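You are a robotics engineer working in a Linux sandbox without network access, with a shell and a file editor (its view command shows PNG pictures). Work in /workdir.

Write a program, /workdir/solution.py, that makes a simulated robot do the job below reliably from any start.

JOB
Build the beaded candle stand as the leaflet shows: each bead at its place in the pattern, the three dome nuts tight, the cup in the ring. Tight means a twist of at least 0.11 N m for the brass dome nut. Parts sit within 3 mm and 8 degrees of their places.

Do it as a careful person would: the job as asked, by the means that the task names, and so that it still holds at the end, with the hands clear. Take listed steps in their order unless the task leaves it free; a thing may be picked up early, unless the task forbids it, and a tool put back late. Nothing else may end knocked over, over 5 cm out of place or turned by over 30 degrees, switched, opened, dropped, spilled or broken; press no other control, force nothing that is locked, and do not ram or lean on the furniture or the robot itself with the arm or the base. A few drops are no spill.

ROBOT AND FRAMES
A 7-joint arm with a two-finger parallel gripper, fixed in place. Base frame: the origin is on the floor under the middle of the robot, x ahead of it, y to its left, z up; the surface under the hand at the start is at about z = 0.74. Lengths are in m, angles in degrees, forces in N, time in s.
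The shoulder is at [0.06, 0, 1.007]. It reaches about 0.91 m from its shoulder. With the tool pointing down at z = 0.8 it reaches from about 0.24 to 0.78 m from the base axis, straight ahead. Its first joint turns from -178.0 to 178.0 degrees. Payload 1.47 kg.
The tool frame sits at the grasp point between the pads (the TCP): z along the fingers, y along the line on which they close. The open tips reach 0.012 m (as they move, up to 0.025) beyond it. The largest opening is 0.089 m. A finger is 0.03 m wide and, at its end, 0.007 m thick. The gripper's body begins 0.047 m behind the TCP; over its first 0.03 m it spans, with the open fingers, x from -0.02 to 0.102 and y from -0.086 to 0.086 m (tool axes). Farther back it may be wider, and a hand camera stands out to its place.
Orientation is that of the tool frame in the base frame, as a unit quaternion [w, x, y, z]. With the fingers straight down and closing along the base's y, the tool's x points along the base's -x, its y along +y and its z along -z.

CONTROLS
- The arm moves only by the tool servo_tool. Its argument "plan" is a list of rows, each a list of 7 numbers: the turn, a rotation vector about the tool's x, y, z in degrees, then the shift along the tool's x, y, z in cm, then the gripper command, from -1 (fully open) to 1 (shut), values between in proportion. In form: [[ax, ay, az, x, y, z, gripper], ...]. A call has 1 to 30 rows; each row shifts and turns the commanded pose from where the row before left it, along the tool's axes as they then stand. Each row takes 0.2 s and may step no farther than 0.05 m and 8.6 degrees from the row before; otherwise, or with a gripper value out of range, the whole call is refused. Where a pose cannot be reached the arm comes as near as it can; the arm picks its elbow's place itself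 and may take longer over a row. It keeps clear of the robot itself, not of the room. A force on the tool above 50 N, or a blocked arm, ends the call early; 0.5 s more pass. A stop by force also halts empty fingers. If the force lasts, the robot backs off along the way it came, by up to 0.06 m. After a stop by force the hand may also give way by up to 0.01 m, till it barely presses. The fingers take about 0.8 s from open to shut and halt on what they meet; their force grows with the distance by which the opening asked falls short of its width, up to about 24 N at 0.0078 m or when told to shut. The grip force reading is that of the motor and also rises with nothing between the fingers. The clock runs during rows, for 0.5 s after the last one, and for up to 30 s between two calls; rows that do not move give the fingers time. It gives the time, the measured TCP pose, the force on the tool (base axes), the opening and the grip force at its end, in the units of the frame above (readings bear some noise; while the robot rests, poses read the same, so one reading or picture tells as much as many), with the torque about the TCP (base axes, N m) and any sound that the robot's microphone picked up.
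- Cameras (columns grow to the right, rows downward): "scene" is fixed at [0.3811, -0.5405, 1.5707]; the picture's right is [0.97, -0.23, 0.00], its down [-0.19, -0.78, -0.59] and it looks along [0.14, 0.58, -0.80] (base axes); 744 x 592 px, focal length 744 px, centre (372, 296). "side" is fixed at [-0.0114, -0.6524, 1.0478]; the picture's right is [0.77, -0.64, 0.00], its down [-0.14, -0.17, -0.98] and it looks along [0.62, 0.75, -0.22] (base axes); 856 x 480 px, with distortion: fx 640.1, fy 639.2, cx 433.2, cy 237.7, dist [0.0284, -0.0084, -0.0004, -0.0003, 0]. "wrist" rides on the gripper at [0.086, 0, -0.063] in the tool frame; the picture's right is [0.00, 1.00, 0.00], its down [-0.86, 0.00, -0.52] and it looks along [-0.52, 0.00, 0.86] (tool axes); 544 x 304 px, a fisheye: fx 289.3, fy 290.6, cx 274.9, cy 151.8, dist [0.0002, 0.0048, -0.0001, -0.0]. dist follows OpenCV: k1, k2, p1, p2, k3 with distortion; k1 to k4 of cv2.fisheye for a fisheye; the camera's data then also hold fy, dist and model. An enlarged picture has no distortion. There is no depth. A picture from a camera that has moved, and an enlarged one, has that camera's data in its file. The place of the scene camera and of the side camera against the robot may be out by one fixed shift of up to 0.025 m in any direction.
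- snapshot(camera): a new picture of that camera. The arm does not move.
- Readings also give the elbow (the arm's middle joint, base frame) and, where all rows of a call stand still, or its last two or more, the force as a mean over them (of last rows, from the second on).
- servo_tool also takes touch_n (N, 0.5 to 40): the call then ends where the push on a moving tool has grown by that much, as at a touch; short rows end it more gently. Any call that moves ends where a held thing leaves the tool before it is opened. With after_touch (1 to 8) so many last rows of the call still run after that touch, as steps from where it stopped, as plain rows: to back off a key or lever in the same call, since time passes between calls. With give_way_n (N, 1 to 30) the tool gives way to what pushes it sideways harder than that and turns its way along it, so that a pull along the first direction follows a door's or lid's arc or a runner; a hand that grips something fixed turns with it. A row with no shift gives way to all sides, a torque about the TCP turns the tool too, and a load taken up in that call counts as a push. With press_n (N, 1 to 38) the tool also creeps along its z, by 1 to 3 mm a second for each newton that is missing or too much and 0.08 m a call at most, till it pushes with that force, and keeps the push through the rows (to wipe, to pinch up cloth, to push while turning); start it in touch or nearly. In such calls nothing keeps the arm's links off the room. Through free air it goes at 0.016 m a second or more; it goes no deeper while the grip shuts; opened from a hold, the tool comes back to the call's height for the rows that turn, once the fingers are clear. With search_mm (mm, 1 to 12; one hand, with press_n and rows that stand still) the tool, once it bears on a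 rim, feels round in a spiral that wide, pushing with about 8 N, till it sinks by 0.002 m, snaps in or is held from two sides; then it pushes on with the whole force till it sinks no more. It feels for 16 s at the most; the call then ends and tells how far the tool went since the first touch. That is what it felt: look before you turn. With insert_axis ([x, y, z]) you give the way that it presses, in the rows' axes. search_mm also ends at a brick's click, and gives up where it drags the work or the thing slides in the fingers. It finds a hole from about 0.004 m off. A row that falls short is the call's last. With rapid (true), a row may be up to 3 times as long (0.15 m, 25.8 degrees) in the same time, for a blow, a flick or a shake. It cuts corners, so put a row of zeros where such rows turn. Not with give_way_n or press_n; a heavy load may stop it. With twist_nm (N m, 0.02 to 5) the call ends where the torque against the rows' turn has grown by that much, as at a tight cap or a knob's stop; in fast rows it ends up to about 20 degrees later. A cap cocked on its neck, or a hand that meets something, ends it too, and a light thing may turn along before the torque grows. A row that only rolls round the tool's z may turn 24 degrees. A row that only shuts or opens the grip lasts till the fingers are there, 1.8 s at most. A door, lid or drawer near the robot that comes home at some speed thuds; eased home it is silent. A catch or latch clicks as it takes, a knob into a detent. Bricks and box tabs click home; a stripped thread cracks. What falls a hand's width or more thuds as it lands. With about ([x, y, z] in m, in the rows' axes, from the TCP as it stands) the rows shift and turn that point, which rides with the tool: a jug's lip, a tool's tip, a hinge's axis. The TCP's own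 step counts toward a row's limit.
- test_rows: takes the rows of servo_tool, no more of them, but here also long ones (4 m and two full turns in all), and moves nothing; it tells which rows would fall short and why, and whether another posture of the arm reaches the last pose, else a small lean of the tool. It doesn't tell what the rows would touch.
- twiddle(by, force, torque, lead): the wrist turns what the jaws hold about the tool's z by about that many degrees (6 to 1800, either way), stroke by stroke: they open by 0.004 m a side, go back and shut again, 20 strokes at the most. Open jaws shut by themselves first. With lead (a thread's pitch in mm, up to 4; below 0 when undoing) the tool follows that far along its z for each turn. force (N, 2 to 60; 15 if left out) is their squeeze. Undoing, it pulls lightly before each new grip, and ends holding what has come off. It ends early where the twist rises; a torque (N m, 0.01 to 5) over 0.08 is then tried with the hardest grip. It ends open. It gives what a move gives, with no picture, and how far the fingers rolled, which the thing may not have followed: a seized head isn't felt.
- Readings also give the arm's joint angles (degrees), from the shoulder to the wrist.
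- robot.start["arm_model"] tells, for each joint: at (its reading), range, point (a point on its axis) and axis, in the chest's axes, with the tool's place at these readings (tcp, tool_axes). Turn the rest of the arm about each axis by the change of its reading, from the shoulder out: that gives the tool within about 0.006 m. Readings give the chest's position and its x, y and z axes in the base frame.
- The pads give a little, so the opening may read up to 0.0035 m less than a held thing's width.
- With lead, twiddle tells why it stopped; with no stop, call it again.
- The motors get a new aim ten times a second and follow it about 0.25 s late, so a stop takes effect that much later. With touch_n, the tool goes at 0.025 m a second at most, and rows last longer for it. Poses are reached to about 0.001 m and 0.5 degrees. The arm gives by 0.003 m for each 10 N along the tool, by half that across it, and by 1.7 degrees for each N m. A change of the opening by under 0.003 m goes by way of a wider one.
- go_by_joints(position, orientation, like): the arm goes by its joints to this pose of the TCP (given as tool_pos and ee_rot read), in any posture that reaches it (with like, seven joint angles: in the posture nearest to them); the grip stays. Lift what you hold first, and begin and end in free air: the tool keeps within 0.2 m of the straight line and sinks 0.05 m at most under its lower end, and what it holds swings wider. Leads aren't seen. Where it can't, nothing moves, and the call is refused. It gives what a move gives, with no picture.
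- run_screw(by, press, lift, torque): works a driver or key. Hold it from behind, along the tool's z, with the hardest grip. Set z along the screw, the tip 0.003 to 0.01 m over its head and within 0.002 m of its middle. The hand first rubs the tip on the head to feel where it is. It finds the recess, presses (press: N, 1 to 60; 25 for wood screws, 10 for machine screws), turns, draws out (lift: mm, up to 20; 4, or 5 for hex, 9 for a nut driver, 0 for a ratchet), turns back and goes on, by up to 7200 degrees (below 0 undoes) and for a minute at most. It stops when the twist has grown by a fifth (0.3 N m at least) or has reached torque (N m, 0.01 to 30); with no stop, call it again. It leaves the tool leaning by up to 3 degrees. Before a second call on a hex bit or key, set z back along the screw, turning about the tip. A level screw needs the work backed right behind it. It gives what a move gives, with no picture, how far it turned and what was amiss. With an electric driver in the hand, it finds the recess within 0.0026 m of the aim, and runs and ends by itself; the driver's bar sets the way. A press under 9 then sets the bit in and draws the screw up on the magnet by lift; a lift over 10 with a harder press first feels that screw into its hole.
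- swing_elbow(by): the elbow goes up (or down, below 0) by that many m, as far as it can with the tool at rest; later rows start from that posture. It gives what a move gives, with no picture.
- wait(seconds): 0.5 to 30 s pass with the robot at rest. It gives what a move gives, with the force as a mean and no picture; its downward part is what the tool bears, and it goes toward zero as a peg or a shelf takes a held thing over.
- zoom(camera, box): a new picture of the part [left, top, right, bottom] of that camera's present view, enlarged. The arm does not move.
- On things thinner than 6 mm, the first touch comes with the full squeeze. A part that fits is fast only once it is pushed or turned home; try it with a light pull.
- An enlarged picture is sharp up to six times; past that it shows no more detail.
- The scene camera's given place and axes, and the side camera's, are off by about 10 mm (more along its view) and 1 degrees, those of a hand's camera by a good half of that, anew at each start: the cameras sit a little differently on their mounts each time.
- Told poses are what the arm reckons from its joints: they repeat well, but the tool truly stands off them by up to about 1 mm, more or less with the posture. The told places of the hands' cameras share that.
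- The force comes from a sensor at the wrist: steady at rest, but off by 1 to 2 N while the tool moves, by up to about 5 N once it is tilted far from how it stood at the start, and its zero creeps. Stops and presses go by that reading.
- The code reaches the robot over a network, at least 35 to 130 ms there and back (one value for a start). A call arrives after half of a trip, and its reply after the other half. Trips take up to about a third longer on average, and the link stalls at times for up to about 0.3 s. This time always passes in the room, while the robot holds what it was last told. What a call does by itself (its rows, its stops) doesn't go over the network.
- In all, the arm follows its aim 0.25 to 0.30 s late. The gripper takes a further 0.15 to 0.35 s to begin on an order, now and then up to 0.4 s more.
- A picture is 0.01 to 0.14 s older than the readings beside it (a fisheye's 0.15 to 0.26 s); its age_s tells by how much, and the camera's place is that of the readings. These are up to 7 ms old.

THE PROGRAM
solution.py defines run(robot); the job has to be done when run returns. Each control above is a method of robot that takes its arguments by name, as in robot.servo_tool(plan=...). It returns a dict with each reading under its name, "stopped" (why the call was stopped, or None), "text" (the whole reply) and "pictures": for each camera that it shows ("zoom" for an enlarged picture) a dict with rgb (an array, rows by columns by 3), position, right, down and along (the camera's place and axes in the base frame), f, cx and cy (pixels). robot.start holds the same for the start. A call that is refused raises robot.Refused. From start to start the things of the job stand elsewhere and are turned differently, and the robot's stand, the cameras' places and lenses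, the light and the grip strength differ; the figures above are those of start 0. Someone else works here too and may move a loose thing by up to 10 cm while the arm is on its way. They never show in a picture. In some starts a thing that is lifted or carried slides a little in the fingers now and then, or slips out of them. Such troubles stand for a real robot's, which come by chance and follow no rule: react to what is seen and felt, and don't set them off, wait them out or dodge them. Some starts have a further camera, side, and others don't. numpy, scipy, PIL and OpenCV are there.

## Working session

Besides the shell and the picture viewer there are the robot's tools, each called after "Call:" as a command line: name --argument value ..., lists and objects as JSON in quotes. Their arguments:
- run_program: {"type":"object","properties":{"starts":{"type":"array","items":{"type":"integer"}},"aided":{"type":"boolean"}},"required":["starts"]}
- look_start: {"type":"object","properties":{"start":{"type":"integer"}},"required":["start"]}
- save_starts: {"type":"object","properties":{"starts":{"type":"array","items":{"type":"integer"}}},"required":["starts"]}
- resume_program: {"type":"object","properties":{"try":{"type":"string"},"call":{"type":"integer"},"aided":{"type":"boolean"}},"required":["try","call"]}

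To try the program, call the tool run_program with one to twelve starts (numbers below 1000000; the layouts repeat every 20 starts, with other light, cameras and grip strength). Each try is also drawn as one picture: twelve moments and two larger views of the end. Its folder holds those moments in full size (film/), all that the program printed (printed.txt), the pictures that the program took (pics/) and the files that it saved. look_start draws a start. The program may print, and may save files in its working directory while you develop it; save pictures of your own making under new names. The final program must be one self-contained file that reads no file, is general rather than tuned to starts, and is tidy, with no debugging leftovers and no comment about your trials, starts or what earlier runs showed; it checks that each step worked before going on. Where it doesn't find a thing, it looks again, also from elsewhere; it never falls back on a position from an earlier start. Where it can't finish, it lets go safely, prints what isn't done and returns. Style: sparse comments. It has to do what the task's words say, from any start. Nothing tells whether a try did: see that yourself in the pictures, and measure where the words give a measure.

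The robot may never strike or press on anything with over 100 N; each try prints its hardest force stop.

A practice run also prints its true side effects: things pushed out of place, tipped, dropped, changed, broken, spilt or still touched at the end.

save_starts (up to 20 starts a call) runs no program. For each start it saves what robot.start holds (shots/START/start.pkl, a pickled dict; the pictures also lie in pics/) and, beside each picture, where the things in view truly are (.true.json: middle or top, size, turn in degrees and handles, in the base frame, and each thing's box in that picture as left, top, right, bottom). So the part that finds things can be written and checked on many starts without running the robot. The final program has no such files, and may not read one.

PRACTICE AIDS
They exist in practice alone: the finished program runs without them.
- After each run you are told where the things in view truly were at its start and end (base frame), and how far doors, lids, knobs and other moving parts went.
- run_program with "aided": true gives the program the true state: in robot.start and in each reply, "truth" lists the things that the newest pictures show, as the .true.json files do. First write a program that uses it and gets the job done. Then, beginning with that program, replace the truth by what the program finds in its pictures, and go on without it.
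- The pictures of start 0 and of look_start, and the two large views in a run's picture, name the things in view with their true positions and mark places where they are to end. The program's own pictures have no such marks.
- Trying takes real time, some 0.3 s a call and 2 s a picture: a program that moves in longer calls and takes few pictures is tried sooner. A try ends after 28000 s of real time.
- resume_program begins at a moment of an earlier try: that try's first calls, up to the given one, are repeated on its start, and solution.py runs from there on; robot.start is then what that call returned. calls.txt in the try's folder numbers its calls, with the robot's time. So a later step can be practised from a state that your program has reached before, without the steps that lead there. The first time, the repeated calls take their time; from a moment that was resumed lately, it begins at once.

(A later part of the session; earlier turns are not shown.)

Call:
run_program --starts '[65,66,67,68,69,70,71,72,73,74,75,76]'

```text
start 65: the program ran to its end; ended at 1129 s after 468 calls; force stops 0; side effects: none; picture: runs/036_start65/film.png
truly, at the start (base frame, m): brown wooden bead middle [0.745, 0.094, 0.757], turned -10.0 degrees; brown wooden bead middle [0.433, 0.191, 0.749], turned -162.0 degrees; brown wooden bead middle [0.632, 0.135, 0.757], turned -90.0 degrees; red round bead middle [0.578, 0.078, 0.757], turned -90.0 degrees; yellow round bead middle [0.508, 0.21, 0.757], turned -67.0 degrees; blue round bead middle [0.578, 0.192, 0.757], turned -90.0 degrees; blue round bead middle [0.706, 0.204, 0.757], turned -33.0 degrees; red round bead middle [0.757, 0.149, 0.757], turned 18.0 degrees; yellow round bead middle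 [0.401, 0.125, 0.749], turned -82.0 degrees; yellow round bead middle [0.578, 0.135, 0.757], turned -90.0 degrees; blue round bead middle [0.749, 0.317, 0.749], turned 122.0 degrees; red round bead middle [0.686, 0.078, 0.757], turned -90.0 degrees; white faceted bead middle [0.621, 0.05, 0.757], turned -68.0 degrees; white faceted bead middle [0.686, 0.135, 0.757], turned -90.0 degrees; white faceted bead middle [0.651, 0.298, 0.749], turned -17.0 degrees; wooden top ring middle [0.692, -0.27, 0.762], turned -90.0 degrees
truly, at the end (base frame, m): brown wooden bead middle [0.659, -0.071, 0.768], turned -166.0 degrees; brown wooden bead middle [0.58, -0.115, 0.768], turned -141.0 degrees; brown wooden bead middle [0.582, -0.024, 0.768], turned -38.0 degrees; red round bead middle [0.659, -0.071, 0.786], turned -36.0 degrees; yellow round bead middle [0.579, -0.115, 0.804], turned -128.0 degrees; blue round bead middle [0.58, -0.114, 0.786], turned -59.0 degrees; blue round bead middle [0.659, -0.072, 0.804], turned 56.0 degrees; red round bead middle [0.58, -0.115, 0.822], turned 147.0 degrees; yellow round bead middle [0.581, -0.025, 0.786], turned -23.0 degrees; yellow round bead middle [0.659, -0.072, 0.822], turned -91.0 degrees; blue round bead middle [0.582, -0.025, 0.822], turned -138.0 degrees; red round bead middle [0.582, -0.024, 0.804], turned -33.0 degrees; white faceted bead middle [0.579, -0.114, 0.84], turned -129.0 degrees; white faceted bead middle [0.582, -0.025, 0.84], turned -32.0 degrees; white faceted bead middle [0.659, -0.071, 0.84], turned -18.0 degrees; wooden top ring middle [0.607, -0.07, 0.853], turned -92.0 degrees
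The stand is built.

start 66: the program ran to its end; ended at 977 s after 794 calls; force stops 0; side effects: none; picture: runs/036_start66/film.png
truly, at the start (base frame, m): brown wooden bead middle [0.729, 0.244, 0.757], turned 42.0 degrees; brown wooden bead middle [0.475, 0.276, 0.749], turned 169.0 degrees; brown wooden bead middle [0.623, 0.322, 0.757], turned 37.0 degrees; red round bead middle [0.588, 0.215, 0.757], turned -31.0 degrees; yellow round bead middle [0.45, 0.369, 0.749], turned 69.0 degrees; blue round bead middle [0.578, 0.342, 0.757], turned -90.0 degrees; blue round bead middle [0.714, 0.431, 0.749], turned 43.0 degrees; red round bead middle [0.74, 0.285, 0.757], turned -90.0 degrees; yellow round bead middle [0.431, 0.068, 0.749], turned -110.0 degrees; yellow round bead middle [0.578, 0.285, 0.757], turned -90.0 degrees; blue round bead middle [0.761, 0.352, 0.757], turned -122.0 degrees; red round bead middle [0.674, 0.235, 0.757], turned 13.0 degrees; white faceted bead middle [0.632, 0.228, 0.757], turned -90.0 degrees; white faceted bead middle [0.686, 0.285, 0.757], turned -90.0 degrees; white faceted bead middle [0.625, 0.445, 0.749], turned 107.0 degrees; wooden top ring middle [0.692, -0.12, 0.762], turned -90.0 degrees
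truly, at the end (base frame, m): brown wooden bead middle [0.659, 0.08, 0.768], turned -13.0 degrees; brown wooden bead middle [0.58, 0.036, 0.768], turned 169.0 degrees; brown wooden bead middle [0.581, 0.126, 0.768], turned 32.0 degrees; red round bead middle [0.659, 0.08, 0.786], turned -124.0 degrees; yellow round bead middle [0.58, 0.036, 0.804], turned 67.0 degrees; blue round bead middle [0.581, 0.036, 0.786], turned -1.0 degrees; blue round bead middle [0.804, 0.445, 0.749], turned 44.0 degrees; red round bead middle [0.581, 0.036, 0.822], turned 90.0 degrees; yellow round bead middle [0.582, 0.126, 0.786], turned -105.0 degrees; yellow round bead middle [0.578, 0.285, 0.757], turned -90.0 degrees; blue round bead middle [0.658, 0.08, 0.804], turned -130.0 degrees; red round bead middle [0.581, 0.126, 0.804], turned -12.0 degrees; white faceted bead middle [0.632, 0.228, 0.757], turned -90.0 degrees; white faceted bead middle [0.686, 0.285, 0.757], turned -90.0 degrees; white faceted bead middle [0.625, 0.445, 0.749], turned 107.0 degrees; wooden top ring middle [0.692, -0.12, 0.762], turned -90.0 degrees
brown bead on the front left rod: the arm did not get there (stopped in row 1: the held thing left the tool; the commanded pose is now the measured one)
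blue bead on the front left rod: no blue part is in sight that the hand can get at
blue bead on the front left rod: no blue part is in sight that the hand can get at
blue bead on the front left rod: no blue part is in sight that the hand can get at
blue bead on the front left rod: no blue part is in sight that the hand can get at
blue bead on the front left rod: no blue part is in sight that the hand can get at
Not done: blue bead on the front left rod; yellow bead on the back rod; white bead on the front right rod; white bead on the front left rod; white bead on the back rod; ring; dome nut on the front right rod; dome nut on the front left rod; dome nut on the back rod; cup

start 67: the program ran to its end; ended at 1215 s after 523 calls; force stops 0; side effects: none; picture: runs/036_start67/film.png
truly, at the start (base frame, m): brown wooden bead middle [0.738, 0.01, 0.757], turned -7.0 degrees; brown wooden bead middle [0.441, 0.147, 0.749], turned 29.0 degrees; brown wooden bead middle [0.632, 0.085, 0.757], turned -90.0 degrees; red round bead middle [0.578, 0.028, 0.757], turned -90.0 degrees; yellow round bead middle [0.493, 0.232, 0.749], turned -130.0 degrees; blue round bead middle [0.578, 0.142, 0.757], turned -90.0 degrees; blue round bead middle [0.68, 0.225, 0.749], turned -119.0 degrees; red round bead middle [0.74, 0.085, 0.757], turned -90.0 degrees; yellow round bead middle [0.535, 0.069, 0.757], turned 115.0 degrees; yellow round bead middle [0.578, 0.085, 0.757], turned -90.0 degrees; blue round bead middle [0.71, 0.147, 0.757], turned 10.0 degrees; red round bead middle [0.686, 0.028, 0.757], turned -90.0 degrees; white faceted bead middle [0.632, 0.028, 0.757], turned -90.0 degrees; white faceted bead middle [0.686, 0.085, 0.757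], turned -90.0 degrees; white faceted bead middle [0.632, 0.142, 0.757], turned -90.0 degrees; wooden top ring middle [0.692, -0.32, 0.762], turned -90.0 degrees
truly, at the end (base frame, m): brown wooden bead middle [0.659, -0.12, 0.768], turned 75.0 degrees; brown wooden bead middle [0.582, -0.165, 0.768], turned -19.0 degrees; brown wooden bead middle [0.581, -0.075, 0.768], turned -43.0 degrees; red round bead middle [0.659, -0.12, 0.786], turned -143.0 degrees; yellow round bead middle [0.659, -0.12, 0.822], turned -130.0 degrees; blue round bead middle [0.581, -0.165, 0.786], turned -57.0 degrees; blue round bead middle [0.581, -0.075, 0.822], turned 58.0 degrees; red round bead middle [0.581, -0.165, 0.822], turned 125.0 degrees; yellow round bead middle [0.581, -0.076, 0.786], turned 122.0 degrees; yellow round bead middle [0.581, -0.165, 0.804], turned -149.0 degrees; blue round bead middle [0.659, -0.12, 0.804], turned 102.0 degrees; red round bead middle [0.581, -0.075, 0.804], turned -33.0 degrees; white faceted bead middle [0.581, -0.166, 0.84], turned -90.0 degrees; white faceted bead middle [0.659, -0.12, 0.84], turned -90.0 degrees; white faceted bead middle [0.581, -0.075, 0.84], turned 0.0 degrees; wooden top ring middle [0.607, -0.12, 0.853], turned -90.0 degrees
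dome nut on the back rod: the arm did not get there (stopped in row 1: the held thing left the tool; the commanded pose is now the measured one)
The stand is built.

start 68: the program ran to its end; ended at 1161 s after 481 calls; force stops 0; side effects: none; picture: runs/036_start68/film.png
truly, at the start (base frame, m): brown wooden bead middle [0.74, 0.178, 0.757], turned -90.0 degrees; brown wooden bead middle [0.405, 0.173, 0.749], turned 71.0 degrees; brown wooden bead middle [0.632, 0.235, 0.757], turned -90.0 degrees; red round bead middle [0.578, 0.178, 0.757], turned -90.0 degrees; yellow round bead middle [0.309, 0.141, 0.749], turned -133.0 degrees; blue round bead middle [0.486, 0.363, 0.749], turned -136.0 degrees; blue round bead middle [0.71, 0.379, 0.749], turned -27.0 degrees; red round bead middle [0.74, 0.235, 0.757], turned -90.0 degrees; yellow round bead middle [0.524, 0.178, 0.757], turned -90.0 degrees; yellow round bead middle [0.578, 0.235, 0.757], turned -90.0 degrees; blue round bead middle [0.715, 0.271, 0.757], turned -87.0 degrees; red round bead middle [0.691, 0.188, 0.757], turned -173.0 degrees; white faceted bead middle [0.64, 0.189, 0.757], turned 110.0 degrees; white faceted bead middle [0.686, 0.235, 0.757], turned -90.0 degrees; white faceted bead middle [0.632, 0.292, 0.757], turned -90.0 degrees; wooden top ring middle [0.692, -0.17, 0.762], turned -90.0 degrees
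truly, at the end (base frame, m): brown wooden bead middle [0.659, 0.03, 0.768], turned 105.0 degrees; brown wooden bead middle [0.58, -0.014, 0.768], turned 108.0 degrees; brown wooden bead middle [0.581, 0.076, 0.768], turned -41.0 degrees; red round bead middle [0.658, 0.03, 0.786], turned -145.0 degrees; yellow round bead middle [0.582, 0.076, 0.786], turned -131.0 degrees; blue round bead middle [0.581, -0.014, 0.786], turned -108.0 degrees; blue round bead middle [0.581, 0.076, 0.822], turned 74.0 degrees; red round bead middle [0.581, -0.014, 0.822], turned 41.0 degrees; yellow round bead middle [0.581, -0.015, 0.804], turned -150.0 degrees; yellow round bead middle [0.659, 0.03, 0.822], turned -90.0 degrees; blue round bead middle [0.658, 0.03, 0.804], turned 94.0 degrees; red round bead middle [0.582, 0.076, 0.804], turned -128.0 degrees; white faceted bead middle [0.58, -0.014, 0.84], turned 49.0 degrees; white faceted bead middle [0.659, 0.03, 0.84], turned -90.0 degrees; white faceted bead middle [0.581, 0.076, 0.84], turned -2.0 degrees; wooden top ring middle [0.607, 0.03, 0.853], turned -91.0 degrees
The stand is built.

start 69: the program ran to its end; ended at 1422 s after 639 calls; force stops 0; side effects: none; picture: runs/036_start69/film.png
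truly, at the start (base frame, m): brown wooden bead middle [0.805, 0.11, 0.757], turned -79.0 degrees; brown wooden bead middle [0.574, 0.185, 0.757], turned -90.0 degrees; brown wooden bead middle [0.682, 0.185, 0.757], turned -90.0 degrees; red round bead middle [0.595, 0.134, 0.757], turned 67.0 degrees; yellow round bead middle [0.432, 0.216, 0.749], turned -27.0 degrees; blue round bead middle [0.618, 0.341, 0.749], turned -97.0 degrees; blue round bead middle [0.701, 0.362, 0.749], turned 6.0 degrees; red round bead middle [0.79, 0.185, 0.757], turned -90.0 degrees; yellow round bead middle [0.488, 0.059, 0.749], turned -174.0 degrees; yellow round bead middle [0.628, 0.185, 0.757], turned -90.0 degrees; blue round bead middle [0.79, 0.242, 0.757], turned -90.0 degrees; red round bead middle [0.739, 0.103, 0.757], turned 111.0 degrees; white faceted bead middle [0.688, 0.118, 0.757], turned 106.0 degrees; white faceted bead middle [0.736, 0.185, 0.757], turned -90.0 degrees; white faceted bead middle [0.698, 0.248, 0.757], turned 121.0 degrees; wooden top ring middle [0.737, -0.24, 0.762], turned -92.0 degrees
truly, at the end (base frame, m): brown wooden bead middle [0.708, -0.018, 0.768], turned -30.0 degrees; brown wooden bead middle [0.631, -0.065, 0.768], turned -89.0 degrees; brown wooden bead middle [0.629, 0.025, 0.768], turned -30.0 degrees; red round bead middle [0.707, -0.018, 0.786], turned 14.0 degrees; yellow round bead middle [0.629, 0.025, 0.786], turned 32.0 degrees; blue round bead middle [0.708, -0.018, 0.804], turned -103.0 degrees; blue round bead middle [0.628, 0.026, 0.822], turned 88.0 degrees; red round bead middle [0.631, -0.065, 0.822], turned -95.0 degrees; yellow round bead middle [0.631, -0.065, 0.804], turned -170.0 degrees; yellow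 round bead middle [0.708, -0.018, 0.822], turned -141.0 degrees; blue round bead middle [0.631, -0.065, 0.786], turned -102.0 degrees; red round bead middle [0.628, 0.025, 0.804], turned 22.0 degrees; white faceted bead middle [0.631, -0.065, 0.84], turned 17.0 degrees; white faceted bead middle [0.707, -0.018, 0.84], turned -88.0 degrees; white faceted bead middle [0.629, 0.025, 0.84], turned -143.0 degrees; wooden top ring middle [0.656, -0.02, 0.853], turned -89.0 degrees
yellow bead on the back rod: the arm did not get there (stopped in row 2: the held thing left the tool; the commanded pose is now the measured one)
yellow bead on the back rod: the arm did not get there (stopped in row 3: the held thing left the tool; the commanded pose is now the measured one)
yellow bead on the back rod: the arm did not get there (stopped in row 8: the held thing left the tool; the commanded pose is now the measured one)
The stand is built.

start 70: the program ran to its end; ended at 1339 s after 574 calls; force stops 0; side effects: none; picture: runs/036_start70/film.png
truly, at the start (base frame, m): brown wooden bead middle [0.756, 0.128, 0.757], turned 165.0 degrees; brown wooden bead middle [0.4, 0.149, 0.749], turned -129.0 degrees; brown wooden bead middle [0.632, 0.185, 0.757], turned -90.0 degrees; red round bead middle [0.578, 0.102, 0.757], turned 179.0 degrees; yellow round bead middle [0.511, 0.325, 0.749], turned -81.0 degrees; blue round bead middle [0.543, 0.306, 0.751], turned 6.0 degrees; blue round bead middle [0.686, 0.242, 0.757], turned -90.0 degrees; red round bead middle [0.74, 0.185, 0.757], turned -90.0 degrees; yellow round bead middle [0.524, 0.128, 0.757], turned -90.0 degrees; yellow round bead middle [0.601, 0.226, 0.757], turned 34.0 degrees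; blue round bead middle [0.776, 0.338, 0.749], turned -123.0 degrees; red round bead middle [0.678, 0.109, 0.757], turned 96.0 degrees; white faceted bead middle [0.632, 0.128, 0.757], turned -90.0 degrees; white faceted bead middle [0.686, 0.185, 0.757], turned -90.0 degrees; white faceted bead middle [0.714, 0.323, 0.749], turned 46.0 degrees; wooden top ring middle [0.692, -0.22, 0.762], turned -90.0 degrees
truly, at the end (base frame, m): brown wooden bead middle [0.659, -0.022, 0.768], turned -19.0 degrees; brown wooden bead middle [0.582, -0.067, 0.768], turned -19.0 degrees; brown wooden bead middle [0.582, 0.024, 0.768], turned -74.0 degrees; red round bead middle [0.659, -0.022, 0.786], turned -180.0 degrees; yellow round bead middle [0.66, -0.022, 0.822], turned -81.0 degrees; blue round bead middle [0.582, 0.024, 0.822], turned 133.0 degrees; blue round bead middle [0.581, -0.067, 0.786], turned 1.0 degrees; red round bead middle [0.581, -0.067, 0.822], turned 100.0 degrees; yellow round bead middle [0.582, 0.023, 0.786], turned -89.0 degrees; yellow round bead middle [0.581, -0.067, 0.804], turned 34.0 degrees; blue round bead middle [0.66, -0.021, 0.804], turned -42.0 degrees; red round bead middle [0.582, 0.023, 0.804], turned 10.0 degrees; white faceted bead middle [0.581, -0.067, 0.84], turned -162.0 degrees; white faceted bead middle [0.581, 0.024, 0.84], turned -90.0 degrees; white faceted bead middle [0.66, -0.022, 0.84], turned 145.0 degrees; wooden top ring middle [0.607, -0.022, 0.853], turned -90.0 degrees
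The stand is built.

start 71: the program ran to its end; ended at 1180 s after 466 calls; force stops 0; side effects: none; picture: runs/036_start71/film.png
truly, at the start (base frame, m): brown wooden bead middle [0.731, 0.067, 0.757], turned 151.0 degrees; brown wooden bead middle [0.43, 0.142, 0.749], turned -13.0 degrees; brown wooden bead middle [0.632, 0.135, 0.757], turned -90.0 degrees; red round bead middle [0.578, 0.078, 0.757], turned -90.0 degrees; yellow round bead middle [0.447, 0.182, 0.749], turned 102.0 degrees; blue round bead middle [0.578, 0.192, 0.757], turned -90.0 degrees; blue round bead middle [0.71, 0.213, 0.757], turned 47.0 degrees; red round bead middle [0.756, 0.165, 0.757], turned -132.0 degrees; yellow round bead middle [0.419, 0.086, 0.749], turned -163.0 degrees; yellow round bead middle [0.578, 0.135, 0.757], turned -90.0 degrees; blue round bead middle [0.74, 0.318, 0.749], turned 71.0 degrees; red round bead middle [0.675, 0.092, 0.757], turned 54.0 degrees; white faceted bead middle [0.622, 0.058, 0.757], turned -29.0 degrees; white faceted bead middle [0.686, 0.135, 0.757], turned -90.0 degrees; white faceted bead middle [0.561, 0.293, 0.749], turned -140.0 degrees; wooden top ring middle [0.692, -0.27, 0.762], turned -90.0 degrees
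truly, at the end (base frame, m): brown wooden bead middle [0.659, -0.07, 0.768], turned 46.0 degrees; brown wooden bead middle [0.581, -0.116, 0.768], turned -98.0 degrees; brown wooden bead middle [0.581, -0.025, 0.768], turned -90.0 degrees; red round bead middle [0.659, -0.071, 0.786], turned -35.0 degrees; yellow round bead middle [0.581, -0.115, 0.804], turned 101.0 degrees; blue round bead middle [0.581, -0.116, 0.786], turned 0.0 degrees; blue round bead middle [0.659, -0.071, 0.804], turned 138.0 degrees; red round bead middle [0.581, -0.116, 0.822], turned 57.0 degrees; yellow round bead middle [0.581, -0.026, 0.786], turned -169.0 degrees; yellow round bead middle [0.658, -0.07, 0.822], turned -90.0 degrees; blue round bead middle [0.581, -0.026, 0.822], turned 159.0 degrees; red round bead middle [0.581, -0.025, 0.804], turned 4.0 degrees; white faceted bead middle [0.581, -0.115, 0.84], turned -121.0 degrees; white faceted bead middle [0.581, -0.025, 0.84], turned -90.0 degrees; white faceted bead middle [0.659, -0.07, 0.84], turned -141.0 degrees; wooden top ring middle [0.607, -0.071, 0.853], turned -90.0 degrees
The stand is built.

start 72: the program ran to its end; ended at 1106 s after 452 calls; force stops 0; side effects: none; picture: runs/036_start72/film.png
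truly, at the start (base frame, m): brown wooden bead middle [0.74, 0.078, 0.757], turned -90.0 degrees; brown wooden bead middle [0.44, 0.038, 0.749], turned 47.0 degrees; brown wooden bead middle [0.617, 0.144, 0.757], turned 0.0 degrees; red round bead middle [0.578, 0.078, 0.757], turned -90.0 degrees; yellow round bead middle [0.346, 0.076, 0.749], turned -18.0 degrees; blue round bead middle [0.548, 0.189, 0.757], turned 2.0 degrees; blue round bead middle [0.686, 0.192, 0.757], turned -90.0 degrees; red round bead middle [0.762, 0.128, 0.757], turned 113.0 degrees; yellow round bead middle [0.524, 0.078, 0.757], turned -90.0 degrees; yellow round bead middle [0.562, 0.144, 0.757], turned 84.0 degrees; blue round bead middle [0.74, 0.192, 0.757], turned -90.0 degrees; red round bead middle [0.686, 0.078, 0.757], turned -90.0 degrees; white faceted bead middle [0.644, 0.057, 0.757], turned 46.0 degrees; white faceted bead middle [0.686, 0.135, 0.757], turned -90.0 degrees; white faceted bead middle [0.57, 0.304, 0.749], turned 158.0 degrees; wooden top ring middle [0.692, -0.27, 0.762], turned -90.0 degrees
truly, at the end (base frame, m): brown wooden bead middle [0.659, -0.07, 0.768], turned 180.0 degrees; brown wooden bead middle [0.581, -0.114, 0.768], turned 140.0 degrees; brown wooden bead middle [0.581, -0.024, 0.768], turned -1.0 degrees; red round bead middle [0.659, -0.069, 0.786], turned -162.0 degrees; yellow round bead middle [0.581, -0.025, 0.786], turned -16.0 degrees; blue round bead middle [0.581, -0.114, 0.786], turned 92.0 degrees; blue round bead middle [0.659, -0.07, 0.804], turned -1.0 degrees; red round bead middle [0.58, -0.115, 0.822], turned 114.0 degrees; yellow round bead middle [0.581, -0.114, 0.804], turned -90.0 degrees; yellow round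 bead middle [0.659, -0.07, 0.822], turned 84.0 degrees; blue round bead middle [0.58, -0.024, 0.822], turned 0.0 degrees; red round bead middle [0.581, -0.025, 0.804], turned -148.0 degrees; white faceted bead middle [0.581, -0.115, 0.84], turned -43.0 degrees; white faceted bead middle [0.58, -0.025, 0.84], turned -89.0 degrees; white faceted bead middle [0.659, -0.07, 0.84], turned 158.0 degrees; wooden top ring middle [0.606, -0.07, 0.853], turned -90.0 degrees
The stand is built.

start 73: the program ran to its end; ended at 1279 s after 584 calls; force stops 0; side effects: none; picture: runs/036_start73/film.png
truly, at the start (base frame, m): brown wooden bead middle [0.74, 0.028, 0.757], turned -90.0 degrees; brown wooden bead middle [0.524, 0.085, 0.757], turned -90.0 degrees; brown wooden bead middle [0.622, 0.11, 0.757], turned 11.0 degrees; red round bead middle [0.584, 0.023, 0.757], turned -104.0 degrees; yellow round bead middle [0.45, 0.151, 0.749], turned -86.0 degrees; blue round bead middle [0.569, 0.249, 0.749], turned 32.0 degrees; blue round bead middle [0.73, 0.24, 0.749], turned 59.0 degrees; red round bead middle [0.74, 0.085, 0.757], turned -90.0 degrees; yellow round bead middle [0.535, 0.026, 0.757], turned -1.0 degrees; yellow round bead middle [0.578, 0.085, 0.757], turned -90.0 degrees; blue round bead middle [0.74, 0.142, 0.757], turned -90.0 degrees; red round bead middle [0.686, 0.028, 0.757], turned -90.0 degrees; white faceted bead middle [0.632, 0.028, 0.757], turned -90.0 degrees; white faceted bead middle [0.686, 0.085, 0.757], turned -90.0 degrees; white faceted bead middle [0.636, 0.247, 0.749], turned 107.0 degrees; wooden top ring middle [0.683, -0.333, 0.762], turned -88.0 degrees
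truly, at the end (base frame, m): brown wooden bead middle [0.582, -0.074, 0.768], turned 170.0 degrees; brown wooden bead middle [0.659, -0.121, 0.768], turned 6.0 degrees; brown wooden bead middle [0.58, -0.164, 0.768], turned 13.0 degrees; red round bead middle [0.659, -0.121, 0.786], turned -93.0 degrees; yellow round bead middle [0.58, -0.163, 0.804], turned 15.0 degrees; blue round bead middle [0.66, -0.12, 0.804], turned 32.0 degrees; blue round bead middle [0.582, -0.074, 0.822], turned 168.0 degrees; red round bead middle [0.58, -0.163, 0.822], turned 0.0 degrees; yellow round bead middle [0.582, -0.074, 0.786], turned -125.0 degrees; yellow round bead middle [0.659, -0.12, 0.822], turned -90.0 degrees; blue round bead middle [0.58, -0.164, 0.786], turned 127.0 degrees; red round bead middle [0.582, -0.074, 0.804], turned -33.0 degrees; white faceted bead middle [0.58, -0.164, 0.84], turned -161.0 degrees; white faceted bead middle [0.582, -0.074, 0.84], turned -91.0 degrees; white faceted bead middle [0.659, -0.121, 0.84], turned 103.0 degrees; wooden top ring middle [0.607, -0.119, 0.853], turned -91.0 degrees
blue bead on the front right rod: the part has shifted in the fingers
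yellow bead on the front left rod: the arm did not get there (stopped in row 3: the held thing left the tool; the commanded pose is now the measured one)
The stand is built.

start 74: the program ran to its end; ended at 1222 s after 522 calls; force stops 0; side effects: none; picture: runs/036_start74/film.png
truly, at the start (base frame, m): brown wooden bead middle [0.761, 0.055, 0.758], turned -111.0 degrees; brown wooden bead middle [0.42, 0.121, 0.749], turned -174.0 degrees; brown wooden bead middle [0.665, 0.129, 0.757], turned 137.0 degrees; red round bead middle [0.588, 0.092, 0.757], turned 121.0 degrees; yellow round bead middle [0.449, 0.277, 0.749], turned 4.0 degrees; blue round bead middle [0.578, 0.192, 0.757], turned -90.0 degrees; blue round bead middle [0.669, 0.276, 0.749], turned -147.0 degrees; red round bead middle [0.74, 0.135, 0.757], turned -90.0 degrees; yellow round bead middle [0.537, 0.082, 0.757], turned -75.0 degrees; yellow round bead middle [0.578, 0.135, 0.757], turned -90.0 degrees; blue round bead middle [0.751, 0.201, 0.757], turned 32.0 degrees; red round bead middle [0.686, 0.078, 0.757], turned -90.0 degrees; white faceted bead middle [0.632, 0.078, 0.757], turned -90.0 degrees; white faceted bead middle [0.691, 0.175, 0.757], turned 41.0 degrees; white faceted bead middle [0.721, 0.262, 0.749], turned -1.0 degrees; wooden top ring middle [0.685, -0.281, 0.762], turned -89.0 degrees
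truly, at the end (base frame, m): brown wooden bead middle [0.581, -0.026, 0.768], turned 166.0 degrees; brown wooden bead middle [0.659, -0.071, 0.768], turned 104.0 degrees; brown wooden bead middle [0.581, -0.115, 0.768], turned 49.0 degrees; red round bead middle [0.659, -0.071, 0.786], turned 168.0 degrees; yellow round bead middle [0.659, -0.07, 0.822], turned 112.0 degrees; blue round bead middle [0.581, -0.116, 0.786], turned -3.0 degrees; blue round bead middle [0.581, -0.025, 0.822], turned -148.0 degrees; red round bead middle [0.58, -0.115, 0.822], turned 100.0 degrees; yellow round bead middle [0.582, -0.025, 0.786], turned -77.0 degrees; yellow round bead middle [0.581, -0.116, 0.804], turned -90.0 degrees; blue round bead middle [0.659, -0.071, 0.804], turned -11.0 degrees; red round bead middle [0.581, -0.026, 0.804], turned -163.0 degrees; white faceted bead middle [0.58, -0.115, 0.84], turned -161.0 degrees; white faceted bead middle [0.581, -0.025, 0.84], turned 38.0 degrees; white faceted bead middle [0.659, -0.071, 0.84], turned 78.0 degrees; wooden top ring middle [0.607, -0.07, 0.853], turned -90.0 degrees
yellow bead on the back rod: the arm did not get there (stopped in row 15: the held thing left the tool; the commanded pose is now the measured one)
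The stand is built.

start 75: the program ran to its end; ended at 1188 s after 469 calls; force stops 0; side effects: none; picture: runs/036_start75/film.png
truly, at the start (base frame, m): brown wooden bead middle [0.74, 0.128, 0.757], turned -90.0 degrees; brown wooden bead middle [0.537, 0.173, 0.757], turned 84.0 degrees; brown wooden bead middle [0.632, 0.185, 0.757], turned -90.0 degrees; red round bead middle [0.587, 0.143, 0.757], turned -47.0 degrees; yellow round bead middle [0.426, 0.227, 0.749], turned -153.0 degrees; blue round bead middle [0.53, 0.358, 0.749], turned -109.0 degrees; blue round bead middle [0.657, 0.226, 0.757], turned 112.0 degrees; red round bead middle [0.755, 0.184, 0.757], turned -155.0 degrees; yellow round bead middle [0.434, 0.127, 0.749], turned -90.0 degrees; yellow round bead middle [0.578, 0.185, 0.757], turned -90.0 degrees; blue round bead middle [0.732, 0.328, 0.749], turned 95.0 degrees; red round bead middle [0.699, 0.141, 0.757], turned -28.0 degrees; white faceted bead middle [0.632, 0.128, 0.757], turned -90.0 degrees; white faceted bead middle [0.686, 0.185, 0.757], turned -90.0 degrees; white faceted bead middle [0.615, 0.352, 0.749], turned -43.0 degrees; wooden top ring middle [0.693, -0.229, 0.762], turned -90.0 degrees
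truly, at the end (base frame, m): brown wooden bead middle [0.659, -0.02, 0.768], turned 104.0 degrees; brown wooden bead middle [0.581, -0.066, 0.768], turned -136.0 degrees; brown wooden bead middle [0.58, 0.024, 0.768], turned -128.0 degrees; red round bead middle [0.659, -0.019, 0.786], turned 10.0 degrees; yellow round bead middle [0.582, -0.066, 0.804], turned -152.0 degrees; blue round bead middle [0.659, -0.02, 0.804], turned -107.0 degrees; blue round bead middle [0.582, -0.065, 0.786], turned 114.0 degrees; red round bead middle [0.582, -0.066, 0.822], turned 36.0 degrees; yellow round bead middle [0.58, 0.024, 0.786], turned -88.0 degrees; yellow round bead middle [0.659, -0.019, 0.822], turned -89.0 degrees; blue round bead middle [0.58, 0.024, 0.822], turned -164.0 degrees; red round bead middle [0.58, 0.024, 0.804], turned 24.0 degrees; white faceted bead middle [0.582, -0.066, 0.84], turned -162.0 degrees; white faceted bead middle [0.58, 0.024, 0.84], turned -88.0 degrees; white faceted bead middle [0.659, -0.02, 0.84], turned -41.0 degrees; wooden top ring middle [0.607, -0.021, 0.853], turned -89.0 degrees
The stand is built.

start 76: the program ran to its end; ended at 1621 s after 820 calls; force stops 0; side effects: none; picture: runs/036_start76/film.png
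truly, at the start (base frame, m): brown wooden bead middle [0.79, 0.128, 0.757], turned -90.0 degrees; brown wooden bead middle [0.492, 0.169, 0.749], turned -127.0 degrees; brown wooden bead middle [0.682, 0.185, 0.757], turned -90.0 degrees; red round bead middle [0.628, 0.128, 0.757], turned -90.0 degrees; yellow round bead middle [0.419, 0.183, 0.749], turned 118.0 degrees; blue round bead middle [0.579, 0.247, 0.757], turned -179.0 degrees; blue round bead middle [0.736, 0.242, 0.757], turned -90.0 degrees; red round bead middle [0.78, 0.188, 0.757], turned 178.0 degrees; yellow round bead middle [0.475, 0.07, 0.749], turned -113.0 degrees; yellow round bead middle [0.622, 0.193, 0.757], turned -104.0 degrees; blue round bead middle [0.778, 0.316, 0.749], turned 14.0 degrees; red round bead middle [0.736, 0.128, 0.757], turned -90.0 degrees; white faceted bead middle [0.682, 0.128, 0.757], turned -90.0 degrees; white faceted bead middle [0.736, 0.185, 0.757], turned -90.0 degrees; white faceted bead middle [0.682, 0.242, 0.757], turned -90.0 degrees; wooden top ring middle [0.742, -0.22, 0.762], turned -90.0 degrees
truly, at the end (base frame, m): brown wooden bead middle [0.636, 0.026, 0.768], turned 164.0 degrees; brown wooden bead middle [0.712, -0.021, 0.768], turned -37.0 degrees; brown wooden bead middle [0.634, -0.064, 0.768], turned 160.0 degrees; red round bead middle [0.712, -0.021, 0.786], turned -162.0 degrees; yellow round bead middle [0.635, 0.026, 0.786], turned -177.0 degrees; blue round bead middle [0.633, -0.064, 0.786], turned -89.0 degrees; blue round bead middle [0.712, -0.021, 0.804], turned 125.0 degrees; red round bead middle [0.632, -0.063, 0.822], turned 156.0 degrees; yellow round bead middle [0.632, -0.063, 0.804], turned -156.0 degrees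; yellow round bead middle [0.712, -0.021, 0.822], turned -104.0 degrees; blue round bead middle [0.635, 0.026, 0.822], turned 32.0 degrees; red round bead middle [0.635, 0.026, 0.804], turned -33.0 degrees; white faceted bead middle [0.633, -0.064, 0.84], turned -161.0 degrees; white faceted bead middle [0.712, -0.021, 0.84], turned -90.0 degrees; white faceted bead middle [0.634, 0.026, 0.84], turned -4.0 degrees; wooden top ring middle [0.66, -0.019, 0.853], turned -91.0 degrees
yellow bead on the front right rod: the arm did not get there (stopped in row 2: the held thing left the tool; the commanded pose is now the measured one)
blue bead on the back rod: the part has shifted in the fingers
dome nut on the front right rod: the arm did not get there (stopped in row 3: the held thing left the tool; the commanded pose is now the measured one)
dome nut on the back rod: the arm did not get there (stopped in row 1: the held thing left the tool; the commanded pose is now the measured one)
dome nut on the back rod: the nut part did not go in
The stand is built.
```

```bash
cd /workdir && ls runs | tail -15 && ls runs/036_start66 runs/036_start66/film && cmp solution.py final_b.py && echo same
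```

```text
033_start64
034_start63
035_start61
036_start65
036_start66
036_start67
036_start68
036_start69
036_start70
036_start71
036_start72
036_start73
036_start74
036_start75
036_start76
runs/036_start66:
calls.txt
film
film.png
pics
printed.txt
solution.py

runs/036_start66/film:
00_0s.png
01_42s.png
02_81s.png
03_120s.png
04_172s.png
05_242s.png
06_301s.png
07_417s.png
08_579s.png
09_717s.png
10_840s.png
11_977s.png
same
```

```bash
cd /workdir && cat mont.py && cat runs/036_start66/printed.txt | head -50 && cat build.sh && cat ed.py && cat t68.py
```

```text
import sys,cv2,numpy as np
def mont(files,out,cols=3,scale=1.0,label=True):
    ims=[cv2.imread(f) if isinstance(f,str) else f for f in files]
    ims=[cv2.resize(i,None,fx=scale,fy=scale,interpolation=cv2.INTER_AREA if scale<1 else cv2.INTER_CUBIC) for i in ims]
    h=max(i.shape[0] for i in ims);w=max(i.shape[1] for i in ims)
    rows=(len(ims)+cols-1)//cols
    M=np.zeros((rows*h,cols*w,3),np.uint8)
    for k,i in enumerate(ims):
        y,x=(k//cols)*h,(k%cols)*w
        M[y:y+i.shape[0],x:x+i.shape[1]]=i
        if label and isinstance(files[k],str): cv2.putText(M,files[k].split('/')[-1][:-4],(x+4,y+14),0,0.45,(0,0,255),1)
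    cv2.imwrite(out,M)
if __name__=='__main__':
    mont(sys.argv[4:],sys.argv[1],int(sys.argv[2]),float(sys.argv[3]))
brown bead on the front left rod: the arm did not get there (stopped in row 1: the held thing left the tool; the commanded pose is now the measured one)
blue bead on the front left rod: no blue part is in sight that the hand can get at
blue bead on the front left rod: no blue part is in sight that the hand can get at
blue bead on the front left rod: no blue part is in sight that the hand can get at
blue bead on the front left rod: no blue part is in sight that the hand can get at
blue bead on the front left rod: no blue part is in sight that the hand can get at
Not done: blue bead on the front left rod; yellow bead on the back rod; white bead on the front right rod; white bead on the front left rod; white bead on the back rod; ring; dome nut on the front right rod; dome nut on the front left rod; dome nut on the back rod; cup
#!/bin/bash
# ./build.sh final | ./build.sh dev ['extra python']
cd /workdir
cat src/[a-e]_*.py > solution.py
if [ "$1" = dev ]; then cat src/z_dev.py >> solution.py; echo "$2" >> solution.py; fi
python3 -m py_compile solution.py && wc -l solution.py
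def sub(f,*pairs):
    import glob
    p=glob.glob(f'/workdir/src/{f}_*.py')[0]; s=open(p).read()
    for a,b in zip(pairs[::2],pairs[1::2]):
        if isinstance(a,tuple):
            i=s.index(a[0]); j=s.index(a[1],i) if a[1] else len(s); s=s[:i]+b+s[j:]
        else:
            assert s.count(a)==1,(s.count(a),a); s=s.replace(a,b)
    open(p,'w').write(s)
from rl import *
def table(run,i):
    c=pickle.load(open(f'runs/{run}/ck.pkl','rb'))[i]; t=Table()
    for k,v in c['table'].items(): setattr(t,k,unp(v))
    t.loose=[Thing(*x) for x in t.loose]; t.fitted=[Thing(*x) for x in t.fitted]; return t
if __name__=='__main__':
  t=table('033_start63',20); t.loose=[x for x in t.loose if x.kind!='nut']
  for p in ([.4,-.1,.749],[.519,-.221,.757]):
    for L in (162,132,90,60):
      for a in (0,100,180):
        part=Pose(np.array(p),turn('z',a)@turn('y',L)); t0=time.time(); g=t.grasp('nut',part,0)
        if not g: print(L,a,None); continue
        h=g.aim.pose.inverse()@part; rt=righting_tilt('nut',h.R[:,2]); pd=t.put_down('nut',h,g.aim,.021)
        print(L,a,round(g.aim.phi),g.aim.tilt,(h.p*1e3).round(1),np.round(rt),'drop %.1f'%(((pd.pose@h).p[2]-.74-lowest_point('nut',(pd.pose@h).R))*1e3),'%.1fs'%(time.time()-t0))
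  r=Run('034_start63')
  for a,o in r.calls('find_part',('nut',)):
    if a[0].n==502:
        v=a[0]; print(looks_like(v,'nut',Pose(a[2],np.eye(3))),looks_like(v,'yellow',Pose(a[2],np.eye(3))))
```

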